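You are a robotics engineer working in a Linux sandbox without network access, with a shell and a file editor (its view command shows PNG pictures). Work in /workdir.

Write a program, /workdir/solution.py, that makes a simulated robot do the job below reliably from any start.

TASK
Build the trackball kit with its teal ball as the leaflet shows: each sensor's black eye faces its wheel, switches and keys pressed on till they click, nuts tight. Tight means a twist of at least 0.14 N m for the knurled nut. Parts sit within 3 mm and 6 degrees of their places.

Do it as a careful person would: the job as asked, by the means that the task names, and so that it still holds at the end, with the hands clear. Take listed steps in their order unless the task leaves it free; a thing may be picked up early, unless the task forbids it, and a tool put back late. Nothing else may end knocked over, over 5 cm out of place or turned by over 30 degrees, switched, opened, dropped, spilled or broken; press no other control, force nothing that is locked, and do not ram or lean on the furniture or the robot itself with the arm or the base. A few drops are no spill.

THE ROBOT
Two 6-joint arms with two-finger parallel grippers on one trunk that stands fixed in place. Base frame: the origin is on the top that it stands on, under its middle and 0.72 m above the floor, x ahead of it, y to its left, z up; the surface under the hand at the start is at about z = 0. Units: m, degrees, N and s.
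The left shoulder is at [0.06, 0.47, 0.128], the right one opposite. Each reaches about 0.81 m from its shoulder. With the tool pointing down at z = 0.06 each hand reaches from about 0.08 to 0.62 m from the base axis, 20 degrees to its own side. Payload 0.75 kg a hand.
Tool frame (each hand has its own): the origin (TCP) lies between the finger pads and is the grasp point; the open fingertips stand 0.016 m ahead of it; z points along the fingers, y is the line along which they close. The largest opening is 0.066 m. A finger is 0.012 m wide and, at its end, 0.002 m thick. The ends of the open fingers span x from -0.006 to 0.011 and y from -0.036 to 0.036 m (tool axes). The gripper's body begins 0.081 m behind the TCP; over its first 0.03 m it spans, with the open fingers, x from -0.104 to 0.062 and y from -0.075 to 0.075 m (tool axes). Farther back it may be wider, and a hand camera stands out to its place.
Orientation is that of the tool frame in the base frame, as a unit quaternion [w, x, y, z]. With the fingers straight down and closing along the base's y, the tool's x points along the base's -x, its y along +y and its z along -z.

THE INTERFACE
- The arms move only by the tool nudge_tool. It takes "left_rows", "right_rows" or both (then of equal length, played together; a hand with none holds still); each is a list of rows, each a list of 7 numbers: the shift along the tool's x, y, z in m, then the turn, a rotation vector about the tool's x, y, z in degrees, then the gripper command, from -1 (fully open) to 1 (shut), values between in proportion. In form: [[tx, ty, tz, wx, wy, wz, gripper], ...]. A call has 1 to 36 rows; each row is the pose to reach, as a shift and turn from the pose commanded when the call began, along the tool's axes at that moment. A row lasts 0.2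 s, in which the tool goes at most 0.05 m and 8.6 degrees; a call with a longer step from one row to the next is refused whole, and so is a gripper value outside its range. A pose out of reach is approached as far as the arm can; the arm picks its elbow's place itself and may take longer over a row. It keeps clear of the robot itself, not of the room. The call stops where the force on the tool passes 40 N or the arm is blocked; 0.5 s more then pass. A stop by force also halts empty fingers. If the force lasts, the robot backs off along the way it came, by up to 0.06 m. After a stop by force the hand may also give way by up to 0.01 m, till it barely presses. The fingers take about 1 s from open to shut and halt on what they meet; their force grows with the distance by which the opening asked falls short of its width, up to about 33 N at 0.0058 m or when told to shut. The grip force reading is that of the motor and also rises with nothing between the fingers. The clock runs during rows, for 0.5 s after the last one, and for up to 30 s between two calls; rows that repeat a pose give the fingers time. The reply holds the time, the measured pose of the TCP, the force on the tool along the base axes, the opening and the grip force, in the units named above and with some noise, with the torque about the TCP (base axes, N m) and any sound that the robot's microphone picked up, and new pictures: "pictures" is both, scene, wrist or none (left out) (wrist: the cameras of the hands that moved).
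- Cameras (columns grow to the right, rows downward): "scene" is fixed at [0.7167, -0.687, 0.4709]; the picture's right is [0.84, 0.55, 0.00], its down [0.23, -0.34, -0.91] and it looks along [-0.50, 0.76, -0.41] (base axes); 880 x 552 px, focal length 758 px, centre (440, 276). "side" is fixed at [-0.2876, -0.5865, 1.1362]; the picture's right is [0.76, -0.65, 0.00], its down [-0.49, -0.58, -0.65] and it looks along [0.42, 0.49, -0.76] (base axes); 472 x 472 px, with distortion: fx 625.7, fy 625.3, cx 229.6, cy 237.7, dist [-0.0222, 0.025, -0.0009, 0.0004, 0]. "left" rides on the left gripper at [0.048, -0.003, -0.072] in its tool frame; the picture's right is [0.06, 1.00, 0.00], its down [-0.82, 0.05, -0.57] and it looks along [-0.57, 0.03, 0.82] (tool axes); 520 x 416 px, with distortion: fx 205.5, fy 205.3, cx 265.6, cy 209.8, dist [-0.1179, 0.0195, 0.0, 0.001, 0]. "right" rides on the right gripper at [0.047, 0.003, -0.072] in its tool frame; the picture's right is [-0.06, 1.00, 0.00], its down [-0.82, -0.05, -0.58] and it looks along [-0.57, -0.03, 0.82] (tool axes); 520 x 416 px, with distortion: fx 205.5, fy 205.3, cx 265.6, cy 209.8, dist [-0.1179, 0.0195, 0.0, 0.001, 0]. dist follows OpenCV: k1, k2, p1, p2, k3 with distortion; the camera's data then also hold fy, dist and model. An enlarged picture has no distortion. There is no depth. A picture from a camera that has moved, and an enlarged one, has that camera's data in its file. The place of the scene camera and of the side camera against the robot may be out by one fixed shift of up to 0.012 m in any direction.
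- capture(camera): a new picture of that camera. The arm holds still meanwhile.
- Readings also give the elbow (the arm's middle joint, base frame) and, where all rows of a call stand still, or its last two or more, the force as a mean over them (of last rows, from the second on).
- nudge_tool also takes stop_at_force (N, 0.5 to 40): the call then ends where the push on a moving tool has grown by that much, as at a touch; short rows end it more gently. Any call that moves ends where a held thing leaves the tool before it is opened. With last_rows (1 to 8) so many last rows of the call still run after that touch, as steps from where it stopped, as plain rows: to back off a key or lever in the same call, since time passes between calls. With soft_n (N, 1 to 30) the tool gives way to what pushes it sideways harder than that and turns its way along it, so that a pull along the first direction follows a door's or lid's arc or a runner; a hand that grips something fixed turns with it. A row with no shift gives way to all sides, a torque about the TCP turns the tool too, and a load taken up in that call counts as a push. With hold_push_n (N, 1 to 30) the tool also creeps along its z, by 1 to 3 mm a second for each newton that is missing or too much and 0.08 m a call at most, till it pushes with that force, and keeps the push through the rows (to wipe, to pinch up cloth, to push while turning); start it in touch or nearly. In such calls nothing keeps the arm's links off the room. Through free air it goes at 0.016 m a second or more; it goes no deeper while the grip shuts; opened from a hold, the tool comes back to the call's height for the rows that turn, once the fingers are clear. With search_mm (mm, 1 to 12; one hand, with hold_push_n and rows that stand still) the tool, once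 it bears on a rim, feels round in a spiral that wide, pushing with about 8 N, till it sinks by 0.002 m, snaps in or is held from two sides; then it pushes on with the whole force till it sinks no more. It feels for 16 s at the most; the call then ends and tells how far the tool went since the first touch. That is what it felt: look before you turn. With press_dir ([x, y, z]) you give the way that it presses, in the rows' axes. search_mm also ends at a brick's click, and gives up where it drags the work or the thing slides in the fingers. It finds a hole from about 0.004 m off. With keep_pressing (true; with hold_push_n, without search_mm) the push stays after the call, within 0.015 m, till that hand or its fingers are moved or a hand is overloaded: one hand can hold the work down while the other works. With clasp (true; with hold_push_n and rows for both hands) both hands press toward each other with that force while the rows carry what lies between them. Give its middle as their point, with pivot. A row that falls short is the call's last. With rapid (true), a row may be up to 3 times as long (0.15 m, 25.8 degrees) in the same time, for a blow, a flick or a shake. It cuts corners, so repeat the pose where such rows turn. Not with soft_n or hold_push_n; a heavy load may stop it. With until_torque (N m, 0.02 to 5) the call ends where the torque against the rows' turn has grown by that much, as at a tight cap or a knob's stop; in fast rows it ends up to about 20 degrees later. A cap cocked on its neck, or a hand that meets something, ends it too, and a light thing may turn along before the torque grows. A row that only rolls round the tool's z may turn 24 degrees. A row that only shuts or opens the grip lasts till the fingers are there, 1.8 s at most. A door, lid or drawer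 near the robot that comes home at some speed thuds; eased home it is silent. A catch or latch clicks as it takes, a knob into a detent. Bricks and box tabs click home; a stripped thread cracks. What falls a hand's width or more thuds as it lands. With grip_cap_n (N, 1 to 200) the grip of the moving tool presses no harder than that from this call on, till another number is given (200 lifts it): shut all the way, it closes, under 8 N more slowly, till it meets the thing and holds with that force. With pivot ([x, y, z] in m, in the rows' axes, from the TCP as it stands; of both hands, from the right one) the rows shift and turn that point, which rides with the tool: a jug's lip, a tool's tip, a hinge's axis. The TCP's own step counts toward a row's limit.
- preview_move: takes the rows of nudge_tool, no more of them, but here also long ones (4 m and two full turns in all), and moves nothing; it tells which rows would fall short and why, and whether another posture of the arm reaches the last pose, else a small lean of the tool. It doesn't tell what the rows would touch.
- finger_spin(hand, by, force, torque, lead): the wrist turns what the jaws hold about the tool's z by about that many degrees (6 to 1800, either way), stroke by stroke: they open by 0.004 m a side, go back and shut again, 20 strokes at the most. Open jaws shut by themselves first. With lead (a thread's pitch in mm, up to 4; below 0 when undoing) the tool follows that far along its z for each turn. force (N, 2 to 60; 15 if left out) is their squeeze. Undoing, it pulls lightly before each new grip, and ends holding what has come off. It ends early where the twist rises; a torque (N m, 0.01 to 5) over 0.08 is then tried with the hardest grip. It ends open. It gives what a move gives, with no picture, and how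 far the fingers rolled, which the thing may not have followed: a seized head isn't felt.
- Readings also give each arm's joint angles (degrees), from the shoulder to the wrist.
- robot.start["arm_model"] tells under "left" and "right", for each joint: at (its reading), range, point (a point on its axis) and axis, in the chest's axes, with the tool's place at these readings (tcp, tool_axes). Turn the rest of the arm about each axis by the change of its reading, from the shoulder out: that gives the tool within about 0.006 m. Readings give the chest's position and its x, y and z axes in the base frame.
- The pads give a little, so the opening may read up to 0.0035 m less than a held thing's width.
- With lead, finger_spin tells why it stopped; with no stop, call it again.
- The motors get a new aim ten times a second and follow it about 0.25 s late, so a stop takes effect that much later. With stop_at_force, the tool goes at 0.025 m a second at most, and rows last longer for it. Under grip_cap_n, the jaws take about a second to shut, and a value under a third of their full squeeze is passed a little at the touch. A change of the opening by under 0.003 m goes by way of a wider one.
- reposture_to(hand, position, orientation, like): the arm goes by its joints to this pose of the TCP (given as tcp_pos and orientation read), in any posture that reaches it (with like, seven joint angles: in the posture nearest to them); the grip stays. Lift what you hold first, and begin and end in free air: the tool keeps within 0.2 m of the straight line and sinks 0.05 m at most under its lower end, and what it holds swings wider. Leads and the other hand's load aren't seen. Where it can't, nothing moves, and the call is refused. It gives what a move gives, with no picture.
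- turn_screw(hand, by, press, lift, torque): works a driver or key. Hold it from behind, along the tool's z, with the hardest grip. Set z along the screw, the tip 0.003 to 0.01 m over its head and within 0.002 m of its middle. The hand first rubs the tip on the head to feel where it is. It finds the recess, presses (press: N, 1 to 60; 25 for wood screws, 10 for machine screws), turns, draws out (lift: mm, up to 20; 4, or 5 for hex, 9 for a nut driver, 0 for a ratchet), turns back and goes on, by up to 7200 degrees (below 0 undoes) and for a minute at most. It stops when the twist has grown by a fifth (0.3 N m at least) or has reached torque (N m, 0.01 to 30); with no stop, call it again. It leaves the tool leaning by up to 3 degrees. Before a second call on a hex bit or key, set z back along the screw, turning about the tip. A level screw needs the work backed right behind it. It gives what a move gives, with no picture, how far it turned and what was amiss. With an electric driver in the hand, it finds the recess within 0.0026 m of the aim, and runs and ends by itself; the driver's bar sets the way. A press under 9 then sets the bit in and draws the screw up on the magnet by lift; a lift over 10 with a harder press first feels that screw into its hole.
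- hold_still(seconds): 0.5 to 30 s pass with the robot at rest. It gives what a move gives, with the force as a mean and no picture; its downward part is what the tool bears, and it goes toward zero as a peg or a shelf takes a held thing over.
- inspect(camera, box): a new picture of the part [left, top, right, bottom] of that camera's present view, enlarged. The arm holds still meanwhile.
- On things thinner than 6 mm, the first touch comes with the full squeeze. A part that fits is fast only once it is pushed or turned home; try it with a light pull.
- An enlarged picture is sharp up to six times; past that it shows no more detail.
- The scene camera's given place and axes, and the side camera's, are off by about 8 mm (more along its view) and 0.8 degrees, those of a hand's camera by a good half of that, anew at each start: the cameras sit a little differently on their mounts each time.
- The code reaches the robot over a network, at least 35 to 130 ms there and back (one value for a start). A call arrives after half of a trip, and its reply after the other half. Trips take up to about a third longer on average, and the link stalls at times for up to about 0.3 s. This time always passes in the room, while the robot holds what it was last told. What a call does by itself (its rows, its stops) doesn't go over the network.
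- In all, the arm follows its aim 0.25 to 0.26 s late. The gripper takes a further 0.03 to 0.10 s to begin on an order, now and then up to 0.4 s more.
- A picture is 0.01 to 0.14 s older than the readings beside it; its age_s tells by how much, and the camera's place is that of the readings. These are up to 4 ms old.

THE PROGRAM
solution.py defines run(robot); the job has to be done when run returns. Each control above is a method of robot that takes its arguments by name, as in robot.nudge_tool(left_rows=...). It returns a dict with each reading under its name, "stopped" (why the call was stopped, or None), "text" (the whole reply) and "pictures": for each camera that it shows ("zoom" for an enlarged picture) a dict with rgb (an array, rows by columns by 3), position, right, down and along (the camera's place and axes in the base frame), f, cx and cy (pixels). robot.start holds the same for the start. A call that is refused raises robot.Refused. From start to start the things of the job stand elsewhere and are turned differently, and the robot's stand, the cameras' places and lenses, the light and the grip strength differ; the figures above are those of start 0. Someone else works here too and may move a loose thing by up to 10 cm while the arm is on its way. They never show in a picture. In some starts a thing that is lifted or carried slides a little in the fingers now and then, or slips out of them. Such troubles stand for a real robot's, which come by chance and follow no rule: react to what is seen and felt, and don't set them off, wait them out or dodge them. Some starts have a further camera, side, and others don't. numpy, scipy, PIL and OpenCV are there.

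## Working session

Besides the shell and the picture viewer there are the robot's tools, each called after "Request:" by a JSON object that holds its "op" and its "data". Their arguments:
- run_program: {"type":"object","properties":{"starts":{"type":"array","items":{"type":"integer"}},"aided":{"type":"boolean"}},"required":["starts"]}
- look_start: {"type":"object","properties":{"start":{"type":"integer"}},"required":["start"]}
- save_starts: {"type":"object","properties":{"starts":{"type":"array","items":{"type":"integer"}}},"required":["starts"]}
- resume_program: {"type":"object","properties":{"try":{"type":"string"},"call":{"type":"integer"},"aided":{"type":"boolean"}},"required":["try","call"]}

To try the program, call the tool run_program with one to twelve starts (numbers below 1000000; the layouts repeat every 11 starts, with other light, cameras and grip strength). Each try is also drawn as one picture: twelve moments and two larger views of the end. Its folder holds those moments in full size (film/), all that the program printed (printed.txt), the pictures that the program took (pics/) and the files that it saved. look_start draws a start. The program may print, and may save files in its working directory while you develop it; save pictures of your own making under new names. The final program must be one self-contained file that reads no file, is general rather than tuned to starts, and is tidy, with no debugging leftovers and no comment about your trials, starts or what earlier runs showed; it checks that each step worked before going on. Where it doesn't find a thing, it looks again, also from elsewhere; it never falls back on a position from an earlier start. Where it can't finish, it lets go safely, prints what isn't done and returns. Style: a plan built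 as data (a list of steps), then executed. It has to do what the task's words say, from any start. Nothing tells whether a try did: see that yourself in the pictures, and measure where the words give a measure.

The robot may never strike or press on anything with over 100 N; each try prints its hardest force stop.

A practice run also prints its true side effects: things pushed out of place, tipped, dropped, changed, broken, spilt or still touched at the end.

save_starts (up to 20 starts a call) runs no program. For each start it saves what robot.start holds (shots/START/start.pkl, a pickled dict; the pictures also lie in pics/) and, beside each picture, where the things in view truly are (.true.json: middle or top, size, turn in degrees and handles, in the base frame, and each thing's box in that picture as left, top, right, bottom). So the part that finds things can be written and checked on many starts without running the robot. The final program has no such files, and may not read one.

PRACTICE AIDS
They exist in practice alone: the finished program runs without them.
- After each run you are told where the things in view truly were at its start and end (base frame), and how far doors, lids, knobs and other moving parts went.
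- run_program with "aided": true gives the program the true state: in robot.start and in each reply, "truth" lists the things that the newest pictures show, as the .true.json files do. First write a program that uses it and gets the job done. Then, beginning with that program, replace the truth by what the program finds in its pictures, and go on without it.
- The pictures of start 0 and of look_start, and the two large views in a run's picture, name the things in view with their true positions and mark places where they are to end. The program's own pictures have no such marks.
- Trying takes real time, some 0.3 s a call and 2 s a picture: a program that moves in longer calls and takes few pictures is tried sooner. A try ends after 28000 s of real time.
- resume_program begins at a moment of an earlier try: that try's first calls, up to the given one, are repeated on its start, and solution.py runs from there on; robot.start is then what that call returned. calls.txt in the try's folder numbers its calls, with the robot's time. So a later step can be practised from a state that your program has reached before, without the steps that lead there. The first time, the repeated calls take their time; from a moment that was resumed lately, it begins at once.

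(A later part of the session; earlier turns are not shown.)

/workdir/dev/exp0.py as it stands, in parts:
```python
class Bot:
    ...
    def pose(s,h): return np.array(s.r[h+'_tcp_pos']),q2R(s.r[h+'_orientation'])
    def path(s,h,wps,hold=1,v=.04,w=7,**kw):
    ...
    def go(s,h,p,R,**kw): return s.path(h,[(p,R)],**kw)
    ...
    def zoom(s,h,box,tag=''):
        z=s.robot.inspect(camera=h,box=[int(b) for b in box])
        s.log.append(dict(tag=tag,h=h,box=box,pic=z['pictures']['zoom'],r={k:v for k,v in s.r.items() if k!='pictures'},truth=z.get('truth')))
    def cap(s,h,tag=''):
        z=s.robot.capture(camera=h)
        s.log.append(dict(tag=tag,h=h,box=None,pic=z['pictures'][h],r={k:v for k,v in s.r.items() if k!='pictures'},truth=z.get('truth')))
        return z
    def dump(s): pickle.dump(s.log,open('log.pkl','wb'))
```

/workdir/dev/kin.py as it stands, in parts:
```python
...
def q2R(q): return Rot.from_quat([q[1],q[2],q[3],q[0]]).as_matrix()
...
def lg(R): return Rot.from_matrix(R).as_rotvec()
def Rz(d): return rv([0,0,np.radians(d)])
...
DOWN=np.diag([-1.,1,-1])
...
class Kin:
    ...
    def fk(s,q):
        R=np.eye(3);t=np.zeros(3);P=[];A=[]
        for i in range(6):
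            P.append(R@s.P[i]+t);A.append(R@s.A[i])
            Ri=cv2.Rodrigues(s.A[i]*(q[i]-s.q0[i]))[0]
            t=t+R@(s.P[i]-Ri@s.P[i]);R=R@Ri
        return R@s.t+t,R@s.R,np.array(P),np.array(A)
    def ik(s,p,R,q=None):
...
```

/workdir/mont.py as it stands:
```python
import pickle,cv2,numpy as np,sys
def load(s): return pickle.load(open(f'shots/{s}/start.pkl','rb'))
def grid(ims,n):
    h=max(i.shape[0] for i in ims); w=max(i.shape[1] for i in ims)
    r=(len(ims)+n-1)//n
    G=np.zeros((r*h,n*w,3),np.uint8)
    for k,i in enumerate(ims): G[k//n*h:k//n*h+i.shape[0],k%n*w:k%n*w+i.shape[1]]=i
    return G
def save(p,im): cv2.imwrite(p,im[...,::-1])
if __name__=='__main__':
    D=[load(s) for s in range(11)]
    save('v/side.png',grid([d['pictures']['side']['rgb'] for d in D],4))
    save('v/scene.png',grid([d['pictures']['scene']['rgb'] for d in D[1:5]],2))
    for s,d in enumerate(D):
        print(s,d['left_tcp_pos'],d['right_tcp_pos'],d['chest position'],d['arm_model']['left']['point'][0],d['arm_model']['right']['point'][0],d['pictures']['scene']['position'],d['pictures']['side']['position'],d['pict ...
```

Request:
{"op": "run_program", "data": {"starts": [0,12,24,36], "aided": true}}

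```text
start 0: the program ran to its end; ended at 76 s after 50 calls; force stops 0; side effects: none; picture: runs/008_start0/film.png
truly, at the start (base frame, m): trackball base middle [0.285, 0.037, 0.036], turned -89.0 degrees; slotted roller middle [0.225, 0.332, 0.032], turned -93.0 degrees; slotted roller middle [0.265, 0.33, 0.032], turned -93.0 degrees; idler roller middle [0.305, 0.336, 0.032], turned -93.0 degrees; wheel sensor middle [0.267, -0.078, 0.015], turned -75.0 degrees; wheel sensor middle [0.157, 0.335, 0.015], turned 139.0 degrees; top plate middle [0.398, 0.288, 0.008], turned -90.0 degrees; thumb wheel ring middle [0.489, 0.485, 0.005], turned 52.0 degrees; resin ball middle [0.352, -0.102, 0.026], turned -174.0 degrees; switch board middle [0.353, -0.278, 0.007], turned -15.0 degrees; wrist rest middle [0.075, -0.152, 0.012], turned 176.0 degrees; knurled nut middle [0.147, 0.266, 0.008], turned -159.0 degrees; knurled nut middle [0.481, 0.348, 0.008], turned -83.0 degrees; key switch middle [0.244, -0.217, 0.011], turned -164.0 degrees; key switch middle [0.288, 0.147, 0.011], turned 128.0 degrees; key cap middle [0.344, 0.186, 0.008], turned -106.0 degrees
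truly, at the end (base frame, m): trackball base middle [0.285, 0.037, 0.036], turned -89.0 degrees; slotted roller middle [0.225, 0.332, 0.032], turned -93.0 degrees; slotted roller middle [0.265, 0.33, 0.032], turned -93.0 degrees; idler roller middle [0.305, 0.336, 0.032], turned -93.0 degrees; wheel sensor middle [0.267, -0.078, 0.015], turned -75.0 degrees; wheel sensor middle [0.157, 0.335, 0.015], turned 139.0 degrees; top plate middle [0.398, 0.288, 0.008], turned -90.0 degrees; thumb wheel ring middle [0.489, 0.485, 0.005], turned 52.0 degrees; resin ball middle [0.352, -0.102, 0.026], turned -174.0 degrees; switch board middle [0.353, -0.278, 0.007], turned -15.0 degrees; wrist rest middle [0.075, -0.152, 0.012], turned 176.0 degrees; knurled nut middle [0.147, 0.266, 0.008], turned -159.0 degrees; knurled nut middle [0.481, 0.348, 0.008], turned -83.0 degrees; key switch middle [0.244, -0.217, 0.011], turned -164.0 degrees; key switch middle [0.288, 0.147, 0.011], turned 128.0 degrees; key cap middle [0.344, 0.186, 0.008], turned -106.0 degrees

start 12: the program ran to its end; ended at 73 s after 50 calls; force stops 0; side effects: none; picture: runs/008_start12/film.png
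truly, at the start (base frame, m): trackball base middle [0.305, 0.0, 0.036], turned -90.0 degrees; slotted roller middle [0.237, 0.209, 0.032], turned -90.0 degrees; slotted roller middle [0.277, 0.209, 0.032], turned -90.0 degrees; idler roller middle [0.317, 0.218, 0.032], turned -90.0 degrees; wheel sensor middle [0.485, 0.217, 0.015], turned 40.0 degrees; wheel sensor middle [0.304, -0.205, 0.015], turned -85.0 degrees; top plate middle [0.495, 0.228, 0.008], turned 165.0 degrees; thumb wheel ring middle [0.438, 0.382, 0.005], turned 137.0 degrees; resin ball middle [0.406, -0.171, 0.033], turned -77.0 degrees; switch board middle [0.058, -0.144, 0.007], turned 117.0 degrees; wrist rest middle [0.4, -0.361, 0.012], turned 120.0 degrees; knurled nut middle [0.093, -0.034, 0.008], turned -136.0 degrees; knurled nut middle [0.129, 0.234, 0.008], turned 99.0 degrees; key switch middle [0.368, 0.16, 0.011], turned 178.0 degrees; key switch middle [0.281, -0.135, 0.011], turned -155.0 degrees; key cap middle [0.146, 0.007, 0.008], turned -122.0 degrees
truly, at the end (base frame, m): trackball base middle [0.305, 0.0, 0.036], turned -90.0 degrees; slotted roller middle [0.237, 0.209, 0.032], turned -90.0 degrees; slotted roller middle [0.277, 0.209, 0.032], turned -90.0 degrees; idler roller middle [0.317, 0.218, 0.032], turned -90.0 degrees; wheel sensor middle [0.485, 0.217, 0.015], turned 40.0 degrees; wheel sensor middle [0.304, -0.205, 0.015], turned -85.0 degrees; top plate middle [0.495, 0.228, 0.008], turned 165.0 degrees; thumb wheel ring middle [0.438, 0.382, 0.005], turned 137.0 degrees; resin ball middle [0.406, -0.171, 0.033], turned -77.0 degrees; switch board middle [0.058, -0.144, 0.007], turned 117.0 degrees; wrist rest middle [0.4, -0.361, 0.012], turned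 120.0 degrees; knurled nut middle [0.093, -0.034, 0.008], turned -136.0 degrees; knurled nut middle [0.129, 0.234, 0.008], turned 99.0 degrees; key switch middle [0.368, 0.16, 0.011], turned 178.0 degrees; key switch middle [0.281, -0.135, 0.011], turned -155.0 degrees; key cap middle [0.146, 0.007, 0.008], turned -122.0 degrees

start 24: the program ran to its end; ended at 77 s after 50 calls; force stops 0; side effects: none; picture: runs/008_start24/film.png
truly, at the start (base frame, m): trackball base middle [0.295, -0.009, 0.036], turned -93.0 degrees; slotted roller middle [0.237, 0.235, 0.032], turned -83.0 degrees; slotted roller middle [0.276, 0.24, 0.032], turned -83.0 degrees; idler roller middle [0.315, 0.255, 0.032], turned -83.0 degrees; wheel sensor middle [0.32, 0.342, 0.015], turned 125.0 degrees; wheel sensor middle [0.182, 0.286, 0.015], turned 93.0 degrees; top plate middle [0.417, 0.164, 0.008], turned -86.0 degrees; thumb wheel ring middle [0.417, 0.353, 0.005], turned 33.0 degrees; resin ball middle [0.268, -0.189, 0.026], turned -94.0 degrees; switch board middle [0.126, -0.032, 0.007], turned -60.0 degrees; wrist rest middle [0.348, -0.181, 0.012], turned -83.0 degrees; knurled nut middle [0.124, 0.14, 0.008], turned 26.0 degrees; knurled nut middle [0.113, 0.085, 0.008], turned -105.0 degrees; key switch middle [0.241, -0.123, 0.011], turned 108.0 degrees; key switch middle [0.316, -0.295, 0.011], turned 102.0 degrees; key cap middle [0.493, -0.267, 0.008], turned 46.0 degrees
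truly, at the end (base frame, m): trackball base middle [0.295, -0.009, 0.036], turned -93.0 degrees; slotted roller middle [0.237, 0.235, 0.032], turned -83.0 degrees; slotted roller middle [0.276, 0.24, 0.032], turned -83.0 degrees; idler roller middle [0.315, 0.255, 0.032], turned -83.0 degrees; wheel sensor middle [0.32, 0.342, 0.015], turned 125.0 degrees; wheel sensor middle [0.182, 0.286, 0.015], turned 93.0 degrees; top plate middle [0.417, 0.164, 0.008], turned -86.0 degrees; thumb wheel ring middle [0.417, 0.353, 0.005], turned 33.0 degrees; resin ball middle [0.268, -0.189, 0.026], turned -94.0 degrees; switch board middle [0.126, -0.032, 0.007], turned -60.0 degrees; wrist rest middle [0.348, -0.181, 0.012], turned -83.0 degrees; knurled nut middle [0.124, 0.14, 0.008], turned 26.0 degrees; knurled nut middle [0.113, 0.085, 0.008], turned -105.0 degrees; key switch middle [0.241, -0.123, 0.011], turned 108.0 degrees; key switch middle [0.316, -0.295, 0.011], turned 102.0 degrees; key cap middle [0.493, -0.267, 0.008], turned 46.0 degrees

start 36: the program ran to its end; ended at 76 s after 50 calls; force stops 0; side effects: none; picture: runs/008_start36/film.png
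truly, at the start (base frame, m): trackball base middle [0.283, -0.001, 0.036], turned -91.0 degrees; slotted roller middle [0.179, 0.233, 0.032], turned -81.0 degrees; slotted roller middle [0.218, 0.239, 0.032], turned -81.0 degrees; idler roller middle [0.256, 0.255, 0.032], turned -81.0 degrees; wheel sensor middle [0.295, -0.173, 0.015], turned 130.0 degrees; wheel sensor middle [0.374, 0.123, 0.025], turned 170.0 degrees; top plate middle [0.362, 0.18, 0.008], turned -90.0 degrees; thumb wheel ring middle [0.503, 0.271, 0.005], turned -142.0 degrees; resin ball middle [0.201, -0.17, 0.026], turned 60.0 degrees; switch board middle [0.046, -0.113, 0.007], turned 165.0 degrees; wrist rest middle [0.079, -0.258, 0.012], turned 154.0 degrees; knurled nut middle [0.396, 0.286, 0.008], turned 68.0 degrees; knurled nut middle [0.109, 0.103, 0.008], turned 0.0 degrees; key switch middle [0.407, 0.079, 0.011], turned -24.0 degrees; key switch middle [0.292, -0.119, 0.011], turned -35.0 degrees; key cap middle [0.39, -0.249, 0.008], turned 21.0 degrees
truly, at the end (base frame, m): trackball base middle [0.283, -0.001, 0.036], turned -91.0 degrees; slotted roller middle [0.179, 0.233, 0.032], turned -81.0 degrees; slotted roller middle [0.218, 0.239, 0.032], turned -81.0 degrees; idler roller middle [0.256, 0.255, 0.032], turned -81.0 degrees; wheel sensor middle [0.295, -0.173, 0.015], turned 130.0 degrees; wheel sensor middle [0.374, 0.123, 0.025], turned 170.0 degrees; top plate middle [0.362, 0.18, 0.008], turned -90.0 degrees; thumb wheel ring middle [0.503, 0.271, 0.005], turned -142.0 degrees; resin ball middle [0.201, -0.17, 0.026], turned 60.0 degrees; switch board middle [0.046, -0.113, 0.007], turned 165.0 degrees; wrist rest middle [0.079, -0.258, 0.012],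 turned 154.0 degrees; knurled nut middle [0.396, 0.286, 0.008], turned 68.0 degrees; knurled nut middle [0.109, 0.103, 0.008], turned 0.0 degrees; key switch middle [0.407, 0.079, 0.011], turned -24.0 degrees; key switch middle [0.292, -0.119, 0.011], turned -35.0 degrees; key cap middle [0.39, -0.249, 0.008], turned 21.0 degrees
```

```bash
cd /workdir; ls -l --time-style=full-iso runs/008*/log.pkl; cat > dev/a2.py <<'E'
import sys; sys.path.insert(0,'dev')
from kin import *
np.set_printoptions(suppress=True,linewidth=200,precision=2,floatmode='fixed')
for s in sys.argv[1:]:
    L,st=pickle.load(open(s+'/log.pkl','rb'))
    K={h:Kin(st,h) for h in('left','right')}
    for l in L:
        o=l['tag'].ljust(7)
        for h in K:
            q=np.radians(l['r'][h+'_joint angles'])[J]
            p=np.array(l['r'][h+'_tcp_pos']);R=q2R(l['r'][h+'_orientation'])
            pp,RR,P,A=K[h].fk(q)
            Jm=np.vstack([np.cross(A,pp-P).T/1e-4,A.T/6e-4,np.eye(6)/5e-4])
            q2=q+np.linalg.lstsq(Jm,np.r_[(p-pp)/1e-4,lg(R@RR.T)/6e-4,np.zeros(6)],rcond=None)[0]
            o+=' '+''.join('%6.2f'%x for x in np.degrees(l['seq'][h][-1]-q2))+' |%4.1f'%(1e3*np.linalg.norm(p-pp))
        print(o,l['r']['stopped'] or '')
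E
python dev/a2.py runs/008_start0
```

```text
-rw-r--r-- 1 agent agent 129944 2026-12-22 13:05:03.036580486 +0000 runs/008_start0/log.pkl
-rw-r--r-- 1 agent agent 130190 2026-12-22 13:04:58.175722140 +0000 runs/008_start12/log.pkl
-rw-r--r-- 1 agent agent 129927 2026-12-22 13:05:00.919409789 +0000 runs/008_start24/log.pkl
-rw-r--r-- 1 agent agent 129638 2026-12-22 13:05:04.517928981 +0000 runs/008_start36/log.pkl
zero      0.12  0.04  0.41  0.25 -0.16  0.16 | 0.2  -0.14 -0.74  0.48 -0.04 -0.30 -0.32 | 0.3 
ramp      0.08  0.24 -0.40  0.53  0.06  0.03 | 0.4   0.14  0.46 -0.47  0.25  0.06  0.51 | 0.4 
wait      0.00  0.25 -0.39  0.47  0.08 -0.11 | 0.2   0.13  0.44 -0.40  0.26 -0.01  0.44 | 1.0 
wait     -0.01  0.24 -0.31  0.46  0.04 -0.12 | 0.2   0.12  0.42 -0.32  0.23 -0.00  0.44 | 0.8 
step     -0.27 -0.02 -0.03  0.21 -0.20 -0.37 | 0.2  -0.13  0.14 -0.04 -0.01 -0.03  0.14 | 0.9 
step     -0.47 -0.25  0.21  0.38 -0.24 -0.54 | 0.3  -0.16 -0.09  0.17 -0.15 -0.23 -0.11 | 0.6 
step     -0.49 -0.53  0.35  0.11 -0.00 -0.41 | 0.4  -0.30 -0.36  0.46 -0.07 -0.15 -0.21 | 0.6 
step     -0.56 -0.66  0.51  0.28 -0.16 -0.47 | 0.3  -0.25 -0.60  0.68 -0.26 -0.42 -0.27 | 0.5 
step     -0.52 -0.78  0.59  0.04 -0.33 -0.59 | 0.6  -0.40 -0.81  0.35 -0.06 -0.15 -0.42 | 0.9 
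step     -0.40 -0.56  0.41  0.03 -0.08 -0.48 | 0.3  -0.29 -0.60 -0.22 -0.11  0.38 -0.40 | 0.6 
step     -0.48 -0.66  0.55  0.25 -0.28 -0.61 | 0.6  -0.20 -0.82  0.00 -0.36  0.10 -0.33 | 0.7 
step     -0.49 -0.49  0.34  0.18  0.07 -0.55 | 0.4  -0.32 -1.04  0.27 -0.01 -0.18 -0.42 | 0.3 
step     -0.52 -0.53  0.33  0.24  0.09 -0.59 | 0.4  -0.28 -1.09  0.48 -0.06 -0.25 -0.43 | 0.4 
step     -0.53 -0.65  0.43  0.05 -0.10 -0.63 | 0.5  -0.36 -0.77  0.27 -0.03  0.09 -0.50 | 0.6 
step     -0.64 -0.72  0.63  0.11 -0.38 -0.90 | 0.2  -0.21 -0.93  0.30 -0.28 -0.05 -0.36 | 0.5 
wait     -0.65 -0.71  0.62  0.16 -0.38 -0.92 | 0.4  -0.20 -0.92  0.30 -0.28 -0.06 -0.35 | 0.5 
jump      0.15  0.39 -0.47  0.50  0.10  0.07 | 0.3   0.03  0.76 -0.98  0.13  0.44  0.27 | 0.5 
wait      0.12  0.28 -0.35  0.48  0.01 -0.01 | 0.4   0.03  0.55 -0.70  0.01  0.21  0.27 | 0.4 
slow     -0.43 -0.60  0.46 -0.01 -0.19 -0.58 | 0.2  -0.28 -0.88  0.33 -0.17 -0.03 -0.23 | 0.3 
slow      0.28  0.33 -0.31  0.33  0.12  0.30 | 0.6   0.18  0.53 -0.58  0.15  0.16  0.28 | 0.3 
dither   -0.18 -0.17  0.11  0.34 -0.01 -0.36 | 0.1   0.04 -0.52 -0.14 -0.12  0.40 -0.08 | 0.3 
jump     -0.52 -0.76  0.70 -0.01 -0.33 -0.63 | 0.1  -0.13 -1.21  0.77 -0.15 -0.39 -0.51 | 0.3 
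dither   -0.19 -0.06  0.01  0.35 -0.15 -0.26 | 0.2  -0.00  0.08 -0.05 -0.24  0.22  0.01 | 0.3 
zero     -0.08 -0.43  0.35  0.65 -0.64  0.11 | 0.7  -0.10  0.30 -0.23 -0.18  0.59 -0.03 | 0.4 
ramp      0.24 -0.26  0.08  0.75 -0.38  0.20 | 0.5   0.21  1.10 -1.20  0.07  0.82  0.17 | 0.4 
wait      0.24 -0.28  0.14  0.70 -0.43  0.20 | 0.3   0.22  1.09 -1.18  0.02  0.82  0.19 | 0.8 
wait      0.22 -0.29  0.16  0.74 -0.40  0.19 | 0.4   0.16  0.85 -1.02 -0.02  0.61  0.21 | 0.1 
step     -0.04 -0.53  0.41  0.48 -0.56 -0.02 | 0.5  -0.11  0.55 -0.73 -0.19  0.44 -0.06 | 0.7 
step     -0.31 -0.81  0.73  0.24 -0.83 -0.27 | 0.6  -0.22  0.28 -0.49 -0.30  0.41 -0.21 | 0.5 
step     -0.46 -1.05  0.86  0.67 -0.59 -0.44 | 0.9  -0.11  0.17 -0.25 -0.47  0.28 -0.15 | 0.5 
step     -0.29 -1.28  1.05  0.43 -0.81 -0.28 | 0.4  -0.28  0.08 -0.01 -0.11  0.30 -0.25 | 0.4 
step     -0.55 -1.54  0.81  0.78 -0.47 -0.55 | 0.6  -0.29  0.13 -0.13 -0.24  0.64 -0.25 | 0.6 
step     -0.45 -1.76  1.05  0.55 -0.74 -0.49 | 0.4  -0.25 -0.02  0.09 -0.49  0.41 -0.31 | 0.3 
step     -0.47 -1.70  0.80  0.49 -0.47 -0.47 | 0.5  -0.38  0.02  0.06 -0.18  0.47 -0.28 | 0.5 
step     -0.59 -1.61  0.70  0.76 -0.46 -0.58 | 0.7  -0.22 -0.09  0.17 -0.41  0.31 -0.13 | 0.3 
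step     -0.49 -1.79  0.87  0.53 -0.71 -0.51 | 0.7  -0.30  0.02  0.03 -0.16  0.56 -0.24 | 0.1 
step     -0.33 -1.93  1.08  0.39 -0.82 -0.30 | 0.9  -0.13 -0.05 -0.05 -0.40  0.48  0.03 | 0.3 
step     -0.52 -1.87  1.09  0.69 -0.79 -0.55 | 0.4  -0.20  0.12 -0.20 -0.42  0.76 -0.13 | 0.2 
wait     -0.50 -1.85  1.08  0.69 -0.80 -0.54 | 0.4  -0.21  0.10 -0.20 -0.21  0.73 -0.12 | 0.2 
jump      0.16 -0.28  0.03  1.00 -0.33  0.28 | 0.7   0.02  0.94 -1.20  0.17  0.95  0.05 | 0.3 
wait      0.15 -0.36  0.18  0.89 -0.49  0.23 | 0.5   0.01  0.71 -0.91  0.07  0.63 -0.05 | 0.4 
slow     -0.36 -1.80  1.02  0.42 -0.65 -0.31 | 0.7  -0.27 -0.05  0.12 -0.35  0.36 -0.06 | 0.2 
slow      0.17 -0.38  0.18  0.98 -0.49 -0.04 | 0.7   0.24  0.84 -1.04 -0.15  0.75  0.32 | 0.5 
dither   -0.07 -1.36  0.56  0.74 -0.59 -0.10 | 0.4  -0.07  0.50 -0.44 -0.30  0.73  0.00 | 0.3 
jump     -0.24 -1.99  1.36  0.45 -0.88 -0.50 | 0.2  -0.54  0.06  0.01 -0.29  0.33 -0.49 | 0.4 
dither   -0.11 -0.63  0.46  0.76 -0.62 -0.01 | 0.9  -0.05  0.58 -0.69 -0.18  0.52 -0.01 | 0.4 
```

```bash
cd /workdir; cat > dev/e3.py <<'E'
def joints(robot):
    b=Bot(robot);H=('left','right');K={h:Kin(robot.start,h) for h in H}
    L=[]
    def jrows(seqs,tag):
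        kw={}
        for h in H:
            p0,R0=b.cmd[h];rows=[]
            for q in seqs[h]:
                p,R=K[h].fk(q)[:2]
                rows.append([float(x) for x in [*(R0.T@(p-p0)),*np.degrees(lg(R0.T@R)),-1]])
            b.cmd[h]=(p,R);kw[h+'_rows']=rows
        b.r=robot.nudge_tool(**kw)
        L.append(dict(tag=tag,seq=seqs,r={k:v for k,v in b.r.items() if k not in('pictures','truth')}))
    P={'left':[.3,.33,.15],'right':[.3,-.03,.10]}
    Q={h:K[h].ik(np.array(P[h]),DOWN) for h in H}
    for h in ('right','left'): b.go(h,P[h],DOWN)
    for j in range(6):
        sg=np.radians(np.eye(6)[j])
        def mv(a,tag): jrows({h:[Q[h]+sg*x for x in a] for h in H},tag)
        for x in list(np.arange(.125,1.51,.125))+list(np.arange(1.375,-.01,-.125)): mv([x*(1.5 if j in(1,2) else 1)],f'j{j}')
    pickle.dump((L,{k:v for k,v in robot.start.items() if k!='pictures'}),open('log.pkl','wb'))
def px(pic,P):
    R=np.array([pic['right'],pic['down'],pic['along']]);c=R@(np.array(P)-pic['position']);x=c[:2]/c[2];r=x@x
    return x*(1-.1179*r+.0195*r*r)*205.5+[265.6,209.8]
def survey(robot):
    b=Bot(robot);h='right'
    T=[t for t in robot.start['truth'] if t['name']=='trackball base'][0];c=np.array(T['centre'])
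    b.go('left',[.3,.4,.2],DOWN)
    for yaw,off,z in ((0,[.04,0],.11),(0,[-.04,0],.1),(70,[0,.0],.1),(140,[0.0,0.0],.1),(180,[0.03,0],.1),(70,[.04,-0.06],.1),(-60,[.03,0.0],.1),(-90,[0,0],.1)):
        b.go(h,[c[0]+off[0],c[1]+off[1],z],Rz(yaw)@DOWN,hold=6)
        z=b.cap(h,'full');pic=z['pictures'][h]
        for d in ([.055,.035,0],[.055,-.035,0],[-.04,.035,-.02],[-.04,-.035,-.02]):
            u=px(pic,c+d);b.zoom(h,[max(0,u[0]-85),max(0,u[1]-68),u[0]+85,max(u[1]+68,136)])
    b.dump()
def run(robot):
    T=[t for t in robot.start['truth'] if t['name']=='trackball base'][0]
    if abs(T['centre'][1]-.037)<1e-4: joints(robot)
    else: survey(robot)
E
cat dev/kin.py dev/exp0.py dev/e3.py > solution.py
```

```text
(no output)
```

Request:
{"op": "run_program", "data": {"starts": [0,5,10], "aided": true}}

```text
start 0: the program ran to its end; ended at 125 s after 146 calls; force stops 0; side effects: none; picture: runs/009_start0/film.png
truly, at the start (base frame, m): trackball base middle [0.285, 0.037, 0.036], turned -89.0 degrees; slotted roller middle [0.225, 0.332, 0.032], turned -93.0 degrees; slotted roller middle [0.265, 0.33, 0.032], turned -93.0 degrees; idler roller middle [0.305, 0.336, 0.032], turned -93.0 degrees; wheel sensor middle [0.267, -0.078, 0.015], turned -75.0 degrees; wheel sensor middle [0.157, 0.335, 0.015], turned 139.0 degrees; top plate middle [0.398, 0.288, 0.008], turned -90.0 degrees; thumb wheel ring middle [0.489, 0.485, 0.005], turned 52.0 degrees; resin ball middle [0.352, -0.102, 0.026], turned -174.0 degrees; switch board middle [0.353, -0.278, 0.007], turned -15.0 degrees; wrist rest middle [0.075, -0.152, 0.012], turned 176.0 degrees; knurled nut middle [0.147, 0.266, 0.008], turned -159.0 degrees; knurled nut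 middle [0.481, 0.348, 0.008], turned -83.0 degrees; key switch middle [0.244, -0.217, 0.011], turned -164.0 degrees; key switch middle [0.288, 0.147, 0.011], turned 128.0 degrees; key cap middle [0.344, 0.186, 0.008], turned -106.0 degrees
truly, at the end (base frame, m): trackball base middle [0.285, 0.037, 0.036], turned -89.0 degrees; slotted roller middle [0.225, 0.332, 0.032], turned -93.0 degrees; slotted roller middle [0.265, 0.33, 0.032], turned -93.0 degrees; idler roller middle [0.305, 0.336, 0.032], turned -93.0 degrees; wheel sensor middle [0.267, -0.078, 0.015], turned -75.0 degrees; wheel sensor middle [0.157, 0.335, 0.015], turned 139.0 degrees; top plate middle [0.398, 0.288, 0.008], turned -90.0 degrees; thumb wheel ring middle [0.489, 0.485, 0.005], turned 52.0 degrees; resin ball middle [0.352, -0.102, 0.026], turned -174.0 degrees; switch board middle [0.353, -0.278, 0.007], turned -15.0 degrees; wrist rest middle [0.075, -0.152, 0.012], turned 176.0 degrees; knurled nut middle [0.147, 0.266, 0.008], turned -159.0 degrees; knurled nut middle [0.481, 0.348, 0.008], turned -83.0 degrees; key switch middle [0.244, -0.217, 0.011], turned -164.0 degrees; key switch middle [0.288, 0.147, 0.011], turned 128.0 degrees; key cap middle [0.344, 0.186, 0.008], turned -106.0 degrees

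start 5: the program ran to its end; ended at 34 s after 49 calls; force stops 0; side effects: none; picture: runs/009_start5/film.png
truly, at the start (base frame, m): trackball base middle [0.295, -0.015, 0.036], turned -90.0 degrees; slotted roller middle [0.244, 0.247, 0.032], turned -91.0 degrees; slotted roller middle [0.284, 0.246, 0.032], turned -91.0 degrees; idler roller middle [0.325, 0.255, 0.032], turned -91.0 degrees; wheel sensor middle [0.13, 0.267, 0.015], turned 73.0 degrees; wheel sensor middle [0.431, 0.013, 0.015], turned 171.0 degrees; top plate middle [0.473, 0.246, 0.008], turned -130.0 degrees; thumb wheel ring middle [0.284, 0.441, 0.005], turned 168.0 degrees; resin ball middle [0.1, -0.144, 0.026], turned -162.0 degrees; switch board middle [0.153, -0.219, 0.007], turned 7.0 degrees; wrist rest middle [0.404, -0.352, 0.012], turned 24.0 degrees; knurled nut middle [0.161, 0.26, 0.008], turned 34.0 degrees; knurled nut middle [0.231, 0.333, 0.008], turned -134.0 degrees; key switch middle [0.452, -0.069, 0.011], turned 55.0 degrees; key switch middle [0.248, 0.106, 0.011], turned 139.0 degrees; key cap middle [0.118, 0.102, 0.008], turned 105.0 degrees
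truly, at the end (base frame, m): trackball base middle [0.295, -0.015, 0.036], turned -90.0 degrees; slotted roller middle [0.244, 0.247, 0.032], turned -91.0 degrees; slotted roller middle [0.284, 0.246, 0.032], turned -91.0 degrees; idler roller middle [0.325, 0.255, 0.032], turned -91.0 degrees; wheel sensor middle [0.13, 0.267, 0.015], turned 73.0 degrees; wheel sensor middle [0.431, 0.013, 0.015], turned 171.0 degrees; top plate middle [0.473, 0.246, 0.008], turned -130.0 degrees; thumb wheel ring middle [0.284, 0.441, 0.005], turned 168.0 degrees; resin ball middle [0.1, -0.144, 0.026], turned -162.0 degrees; switch board middle [0.153, -0.219, 0.007], turned 7.0 degrees; wrist rest middle [0.404, -0.352, 0.012], turned 24.0 degrees; knurled nut middle [0.161, 0.26, 0.008], turned 34.0 degrees; knurled nut middle [0.231, 0.333, 0.008], turned -134.0 degrees; key switch middle [0.452, -0.069, 0.011], turned 55.0 degrees; key switch middle [0.248, 0.106, 0.011], turned 139.0 degrees; key cap middle [0.118, 0.102, 0.008], turned 105.0 degrees

start 10: the program ran to its end; ended at 37 s after 49 calls; force stops 0; side effects: none; picture: runs/009_start10/film.png
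truly, at the start (base frame, m): trackball base middle [0.311, -0.02, 0.036], turned -90.0 degrees; slotted roller middle [0.192, 0.203, 0.032], turned -87.0 degrees; slotted roller middle [0.232, 0.204, 0.032], turned -87.0 degrees; idler roller middle [0.272, 0.216, 0.032], turned -87.0 degrees; wheel sensor middle [0.326, 0.271, 0.015], turned 20.0 degrees; wheel sensor middle [0.224, 0.371, 0.015], turned 164.0 degrees; top plate middle [0.424, 0.155, 0.008], turned -86.0 degrees; thumb wheel ring middle [0.488, 0.318, 0.005], turned -4.0 degrees; resin ball middle [0.282, -0.154, 0.026], turned -158.0 degrees; switch board middle [0.225, -0.296, 0.007], turned -155.0 degrees; wrist rest middle [0.055, -0.206, 0.012], turned 38.0 degrees; knurled nut middle [0.324, 0.329, 0.008], turned 92.0 degrees; knurled nut middle [0.074, -0.001, 0.008], turned -120.0 degrees; key switch middle [0.176, 0.044, 0.011], turned -90.0 degrees; key switch middle [0.323, 0.093, 0.011], turned 81.0 degrees; key cap middle [0.345, -0.19, 0.008], turned -7.0 degrees
truly, at the end (base frame, m): trackball base middle [0.311, -0.02, 0.036], turned -90.0 degrees; slotted roller middle [0.192, 0.203, 0.032], turned -87.0 degrees; slotted roller middle [0.232, 0.204, 0.032], turned -87.0 degrees; idler roller middle [0.272, 0.216, 0.032], turned -87.0 degrees; wheel sensor middle [0.326, 0.271, 0.015], turned 20.0 degrees; wheel sensor middle [0.224, 0.371, 0.015], turned 164.0 degrees; top plate middle [0.424, 0.155, 0.008], turned -86.0 degrees; thumb wheel ring middle [0.488, 0.318, 0.005], turned -4.0 degrees; resin ball middle [0.282, -0.154, 0.026], turned -158.0 degrees; switch board middle [0.225, -0.296, 0.007], turned -155.0 degrees; wrist rest middle [0.055, -0.206, 0.012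], turned 38.0 degrees; knurled nut middle [0.324, 0.329, 0.008], turned 92.0 degrees; knurled nut middle [0.074, -0.001, 0.008], turned -120.0 degrees; key switch middle [0.176, 0.044, 0.011], turned -90.0 degrees; key switch middle [0.323, 0.093, 0.011], turned 81.0 degrees; key cap middle [0.345, -0.19, 0.008], turned -7.0 degrees
```

```bash
cd /workdir; ls -l --time-style=full-iso runs/009*/log.pkl; cat > dev/a3.py <<'E'
import sys; sys.path.insert(0,'dev')
from kin import *
L,st=pickle.load(open(sys.argv[1]+'/log.pkl','rb'))
K={h:Kin(st,h) for h in('right',)}
prev={}
for l in L:
    o=l['tag']
    for h in K:
        q=np.radians(l['r'][h+'_joint angles'])[J]
        p=np.array(l['r'][h+'_tcp_pos']);R=q2R(l['r'][h+'_orientation'])
        pp,RR,P,A=K[h].fk(q)
        Jm=np.vstack([np.cross(A,pp-P).T/1e-4,A.T/6e-4,np.eye(6)/5e-4])
        q2=q+np.linalg.lstsq(Jm,np.r_[(p-pp)/1e-4,lg(R@RR.T)/6e-4,np.zeros(6)],rcond=None)[0]
        tau=np.cross(A,pp-P)@l['r'][h+'_force']+A@l['r'][h+'_ft_torque']
        o+=' '+' '.join('%d'%round(x*100) for x in np.degrees(q2-prev.get(h,q2)))+' | %.2f'%(-tau[int(l['tag'][1])])
        prev[h]=q2
    print(o)
E
python dev/a3.py runs/009_start0
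```

```text
-rw-r--r-- 1 agent agent   317388 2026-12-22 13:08:44.944846602 +0000 runs/009_start0/log.pkl
-rw-r--r-- 1 agent agent 26162583 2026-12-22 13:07:26.996587368 +0000 runs/009_start10/log.pkl
-rw-r--r-- 1 agent agent 26162627 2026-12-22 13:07:23.012587178 +0000 runs/009_start5/log.pkl
j0 0 0 0 0 0 0 | 0.22
j0 -1 1 6 -1 -17 -6 | -0.18
j0 4 -2 6 -2 0 -3 | 0.28
j0 3 1 1 -1 0 1 | 0.37
j0 20 -1 2 3 2 -2 | 0.25
j0 17 1 4 -2 -5 -2 | 0.28
j0 5 0 3 2 1 2 | 0.41
j0 22 2 1 0 -1 -1 | 0.06
j0 7 1 4 -2 -3 3 | -0.01
j0 10 -2 7 0 -3 -1 | 0.27
j0 22 0 0 -1 0 -5 | 0.39
j0 0 0 1 0 0 0 | 0.21
j0 0 4 -5 0 6 0 | 0.73
j0 1 0 0 0 0 0 | -0.22
j0 1 2 0 -2 2 0 | -0.27
j0 0 0 -1 4 8 0 | 0.01
j0 -4 1 1 0 0 3 | 0.10
j0 -16 0 -1 0 0 -13 | -0.16
j0 -10 1 0 -2 16 -10 | -0.22
j0 -10 2 -5 2 8 0 | -0.48
j0 -8 2 0 1 -1 1 | 0.04
j0 -12 0 -3 -1 -1 0 | -0.06
j0 -18 4 -3 -1 0 -3 | -0.35
j0 -21 0 -1 3 -3 -16 | -0.68
j1 -13 2 -3 27 -2 -2 | 0.39
j1 1 5 6 -1 -20 0 | 1.27
j1 0 17 -1 -8 -9 0 | 0.08
j1 -2 19 -2 -9 18 0 | 1.09
j1 1 -1 2 1 -28 0 | 1.63
j1 -1 33 3 -13 14 1 | 0.44
j1 2 29 -3 8 16 0 | -0.36
j1 0 2 1 -2 -19 0 | 1.16
j1 -3 10 2 9 -1 -2 | 1.18
j1 2 25 -4 -4 -8 1 | 1.02
j1 -3 29 3 -12 30 0 | 0.07
j1 -2 6 3 1 -20 -1 | 0.88
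j1 1 8 -4 2 9 0 | -0.37
j1 2 1 0 -4 20 1 | -0.52
j1 -1 0 0 4 -20 -1 | 0.65
j1 0 0 -1 2 18 0 | -0.56
j1 1 -1 -3 -2 10 1 | -0.25
j1 0 1 -4 0 -3 0 | -1.33
j1 -1 -1 -1 2 -3 -1 | -0.86
j1 0 -1 -2 -2 17 0 | -0.94
j1 0 -1 -1 3 -38 0 | -1.17
j1 0 0 -4 0 28 0 | -1.45
j1 -1 -41 4 4 2 -1 | -0.87
j1 0 -2 -1 0 1 0 | -1.69
j2 0 -5 2 0 0 0 | 1.03
j2 -1 -15 1 -2 -23 0 | 3.81
j2 0 -7 27 2 -30 0 | 4.21
j2 0 -2 8 2 9 0 | 3.55
j2 0 -3 34 1 -9 5 | 3.55
j2 -2 -8 38 5 -7 -1 | 4.18
j2 -1 -6 5 8 19 -1 | 1.89
j2 0 -1 2 -22 23 -9 | 1.25
j2 0 -3 6 0 -2 0 | 2.55
j2 0 2 38 2 -30 0 | 3.61
j2 -1 -5 41 2 -21 10 | 3.37
j2 -1 -1 2 -15 13 -10 | 2.97
j2 3 -1 -1 0 7 7 | 2.01
j2 1 1 1 2 18 0 | 0.08
j2 1 -1 -18 0 43 0 | -2.54
j2 -2 0 -5 6 -52 -1 | 0.57
j2 -1 0 -2 2 12 0 | -2.55
j2 2 -1 -37 -1 30 1 | -2.57
j2 -2 -1 -2 3 -38 -7 | 0.28
j2 2 1 -19 -1 15 1 | -2.35
j2 -2 -3 -49 2 36 -1 | -2.66
j2 4 0 -15 -4 -55 2 | 0.89
j2 -1 1 -7 2 0 0 | -0.96
j2 -3 -2 -21 1 33 -1 | -3.21
j3 0 -3 1 0 -1 0 | -0.03
j3 -1 0 -5 2 1 0 | 0.17
j3 0 0 -3 25 -2 3 | 0.13
j3 0 -2 -1 2 -2 0 | -0.03
j3 0 0 -1 0 0 0 | 0.26
j3 -1 0 -1 43 22 7 | 0.05
j3 0 1 -6 0 3 0 | 0.04
j3 0 -5 -2 18 -20 -1 | 0.10
j3 0 -1 1 0 -6 0 | 0.29
j3 -1 -3 2 1 -1 -6 | 0.31
j3 2 0 -1 46 5 8 | 0.09
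j3 0 -2 -1 0 1 0 | 0.08
j3 0 -1 -2 2 -3 0 | -0.09
j3 -1 -1 -1 0 0 0 | 0.06
j3 0 1 1 0 -26 -6 | -0.23
j3 1 0 0 -4 -1 1 | -0.29
j3 -1 -3 1 -45 0 -2 | -0.05
j3 0 -1 0 0 0 0 | -0.02
j3 0 -1 0 0 0 0 | -0.03
j3 0 -3 3 0 -1 0 | -0.09
j3 1 0 1 -45 0 -1 | -0.10
j3 0 -3 5 0 -3 0 | -0.04
j3 0 -1 0 0 0 0 | -0.10
j3 -3 3 -8 -17 44 0 | 0.01
j4 0 -1 -1 0 0 0 | -0.31
j4 -1 0 -4 0 6 0 | -0.41
j4 0 -1 1 0 -6 0 | 1.08
j4 3 -1 -1 -21 26 -2 | -0.40
j4 -1 -2 0 2 -2 0 | 0.72
j4 0 0 0 0 0 0 | 0.79
j4 0 -1 4 0 -5 0 | 1.66
j4 -1 0 -3 -4 88 0 | -1.57
j4 -1 -1 -1 0 0 0 | -0.65
j4 0 -3 2 0 -1 0 | 0.89
j4 0 -1 0 0 0 0 | 0.90
j4 2 -1 3 1 -28 1 | 1.99
j4 0 0 1 0 1 0 | 1.83
j4 0 0 1 0 1 0 | 1.76
j4 -1 0 0 1 0 4 | 0.33
j4 -1 1 -2 -1 21 0 | -0.46
j4 0 -1 2 1 -52 -5 | 1.09
j4 1 -1 -1 -4 -2 1 | 0.04
j4 0 0 -1 0 -1 0 | -0.13
j4 -1 0 -2 4 8 -1 | -1.35
j4 1 -3 2 -1 -45 1 | 0.40
j4 0 0 0 0 0 0 | 0.41
j4 0 0 -1 0 0 0 | -0.86
j4 0 0 -1 0 0 0 | -0.89
j5 0 2 -5 0 3 0 | 0.00
j5 -1 -2 5 1 -54 31 | 0.10
j5 0 0 1 0 1 0 | 0.10
j5 0 0 0 0 0 0 | 0.09
j5 0 -3 3 0 -1 0 | 0.11
j5 2 0 0 -19 11 34 | 0.09
j5 1 0 0 -1 0 17 | 0.13
j5 -1 -2 0 2 -2 0 | 0.14
j5 0 0 0 0 0 0 | 0.13
j5 0 -1 0 0 0 0 | 0.10
j5 -1 0 0 6 0 20 | 0.14
j5 0 0 0 0 0 0 | 0.14
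j5 0 -1 0 0 0 0 | 0.10
j5 0 0 0 0 0 0 | 0.07
j5 0 0 0 0 0 0 | 0.12
j5 0 -1 0 0 0 0 | 0.09
j5 0 0 0 0 0 0 | 0.09
j5 0 -1 0 4 -13 0 | -0.05
j5 0 0 0 0 0 0 | -0.04
j5 1 0 0 0 0 0 | -0.02
j5 -2 0 0 -13 1 0 | -0.09
j5 0 0 0 0 0 0 | -0.08
j5 0 0 0 0 0 0 | -0.11
j5 2 -3 5 -1 -3 -4 | -0.11
```

```bash
cd /workdir; python - <<'E'
from mont import *
L=pickle.load(open('runs/009_start5/log.pkl','rb'))
save('v/a.png',grid([L[i]['pic']['rgb'] for i in (0,1,2,3,10,11,12,13,20,21,22,23)],4))
E
```

```text
(no output)
```

View /workdir/v/a.png

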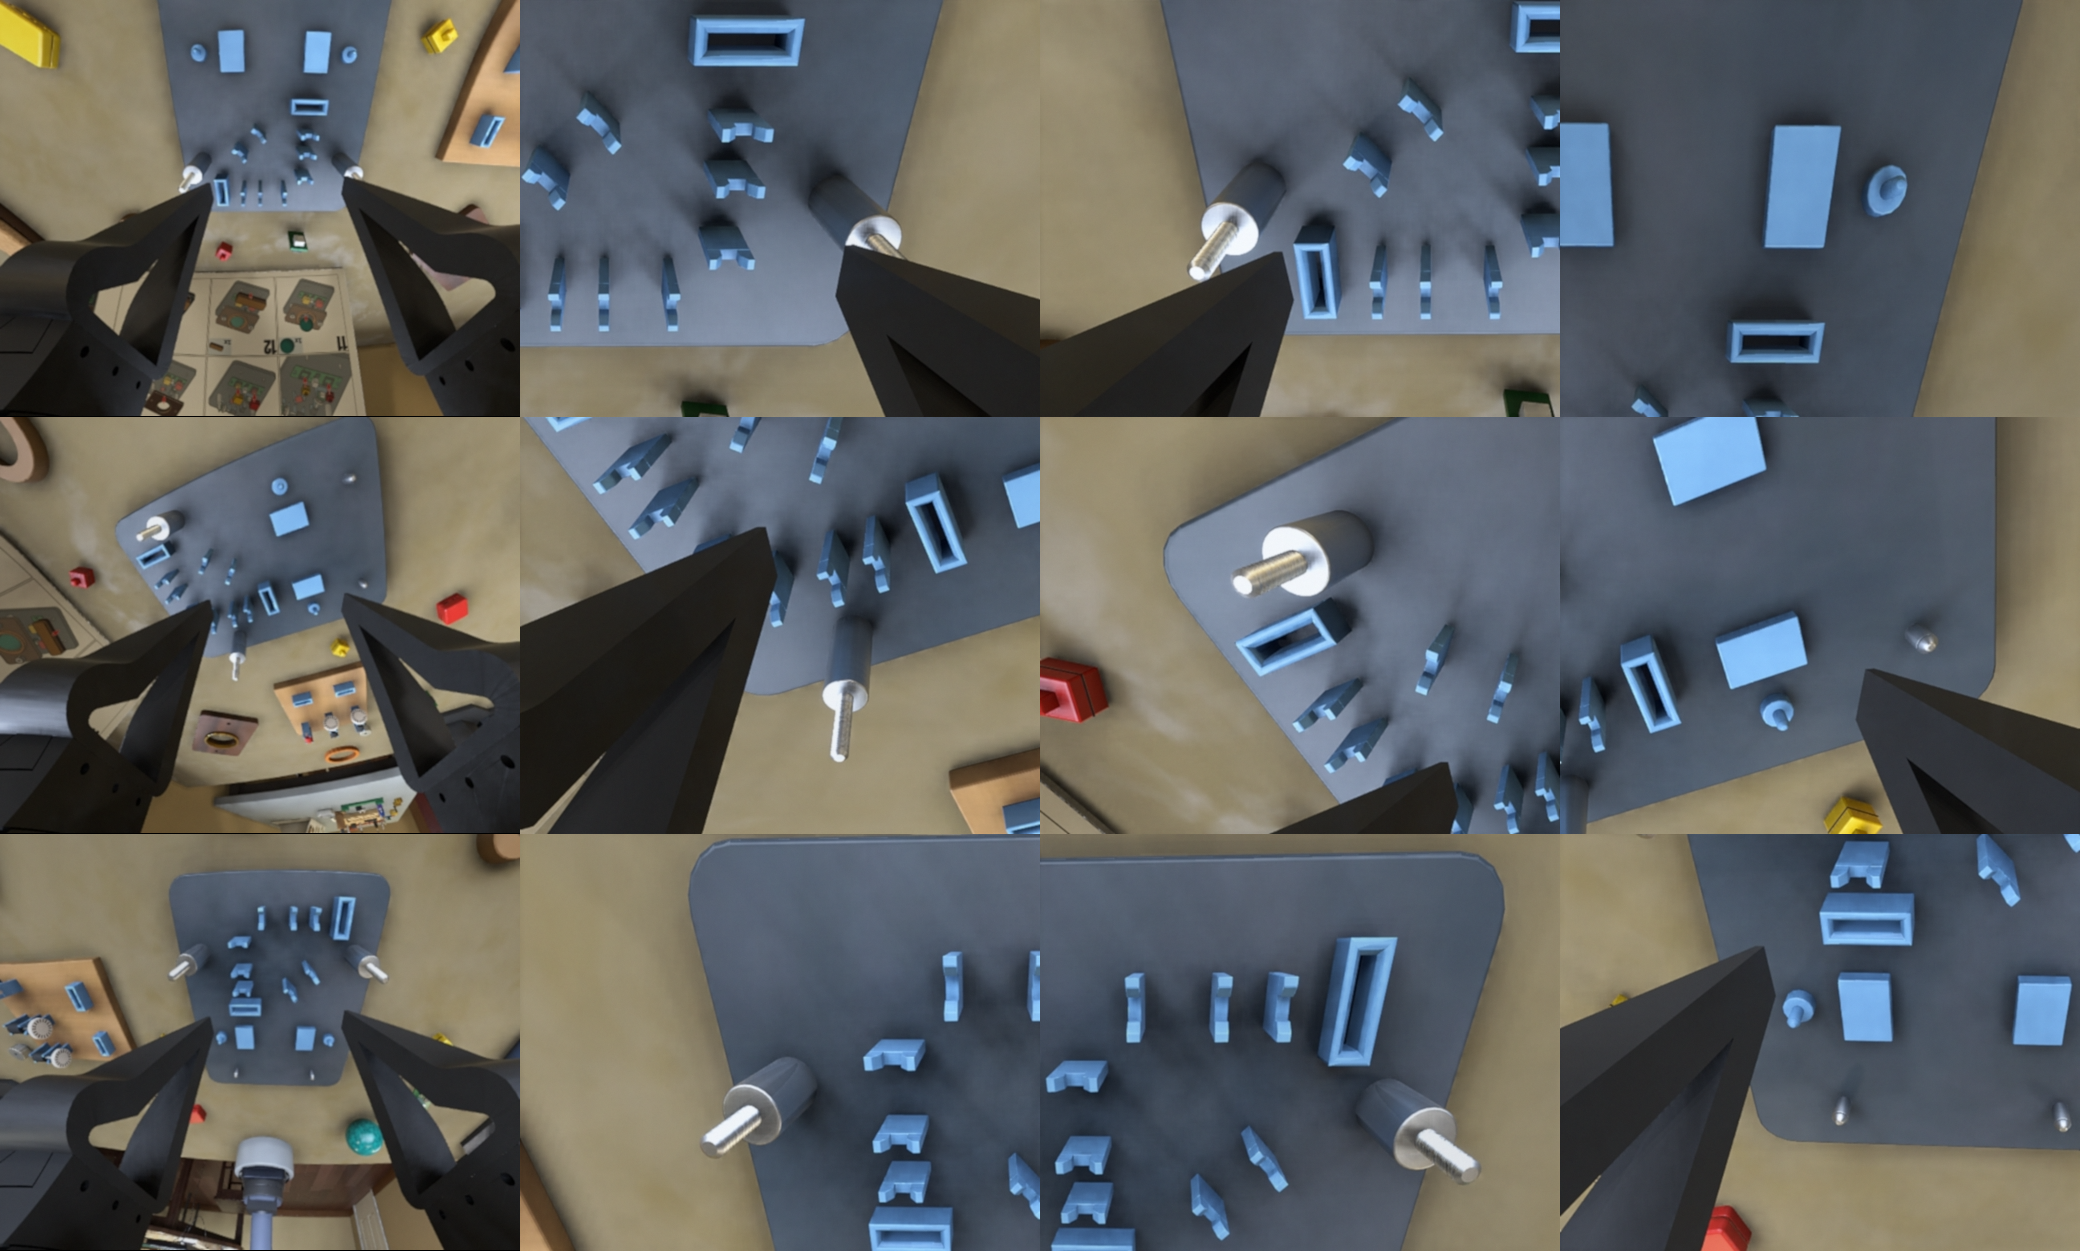

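```bash
cd /workdir; cat > dev/e4.py <<'E'
def fine(robot):
    b=Bot(robot);h='right';K=Kin(robot.start,h)
    p=np.array([.3,-.03,.10]);b.go(h,p,DOWN)
    u=np.array([.24,.44,0]);u/=np.linalg.norm(u)
    f=open('fine.txt','w')
    def pr(t): print(t,np.round(((b.cmd[h][0]-p)@u*1e3,(b.pose(h)[0]-p)@u*1e3,(b.pose(h)[0]-p)[2]*1e3),1),b.r[h+'_joint angles'],b.r.get(h+'_mean force'),file=f)
    for i in range(1,33): b.go(h,p+u*i*.00025,DOWN,hold=2);pr('a')
    for i in range(4):
        b.go(h,p+u*32*.00025,DOWN,hold=2);pr('z')
    for i in range(33,53):
        q=p+u*i*.00025
        b.path(h,[(q,Rz(3)@DOWN),(q,DOWN)],hold=2);pr('b')
    for i in range(53,73):
        q=p+u*i*.00025
        b.path(h,[(q-u*.003,DOWN),(q,DOWN)],hold=2);pr('c')
    f.close()
def px(pic,P):
    R=np.array([pic['right'],pic['down'],pic['along']]);c=R@(np.array(P)-pic['position']);x=c[:2]/c[2];r=x@x
    return x*(1-.1179*r+.0195*r*r)*205.5+[265.6,209.8]
def survey(robot,side):
    b=Bot(robot);h=side
    b.go('right',[.3,-.3,.2],DOWN)
    seen=set()
    for T in robot.start['truth']:
        c=np.array(T['centre'])
        if T['name']=='trackball base' or (c[1]>0)!=(h=='left') or T['name'] in seen: continue
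        seen.add(T['name'])
        for yaw,back in ((0,0.0),(0,.05),(90,.05),(-90,.05),(-45,-.04)):
            R=Rz(yaw)@DOWN;p=c+R[:,0]*back;p[2]=0.095 if np.linalg.norm(p[:2]-[.35,0])<.17 else .075
            b.path(h,[(b.cmd[h][0]*[1,1,0]+[0,0,.12],b.cmd[h][1]),(p*[1,1,0]+[0,0,.12],DOWN)],hold=0)
            b.path(h,[(p*[1,1,0]+[0,0,.12],R),(p,R)],hold=3)
            z=b.cap(h,T['name']);pic=z['pictures'][h]
            u=px(pic,c);w=max(55,max(T['size'])*.5/np.linalg.norm(c-pic['position'])*205*1.25+30)
            b.zoom(h,[max(0,u[0]-w),max(0,u[1]-w*.8),u[0]+w,u[1]+w*.8],T['name'])
    b.go(h,[.3,.3 if h=='left' else -.3,.2],DOWN)
    for g in (-1,-.3,.3,.7,1):
        b.g[h]=g;b.go(h,*b.cmd[h],hold=6);b.cap(h,'fingers');b.zoom(h,[170,130,370,290],'fingers')
    b.dump()
def run(robot):
    T=[t for t in robot.start['truth'] if t['name']=='trackball base'][0]
    if abs(T['centre'][1]-.037)<1e-4: fine(robot)
    else: survey(robot,'left' if abs(T['centre'][1]+.009)<1e-4 else 'right')
E
cat dev/kin.py dev/exp0.py dev/e4.py > solution.py
```

```text
(no output)
```

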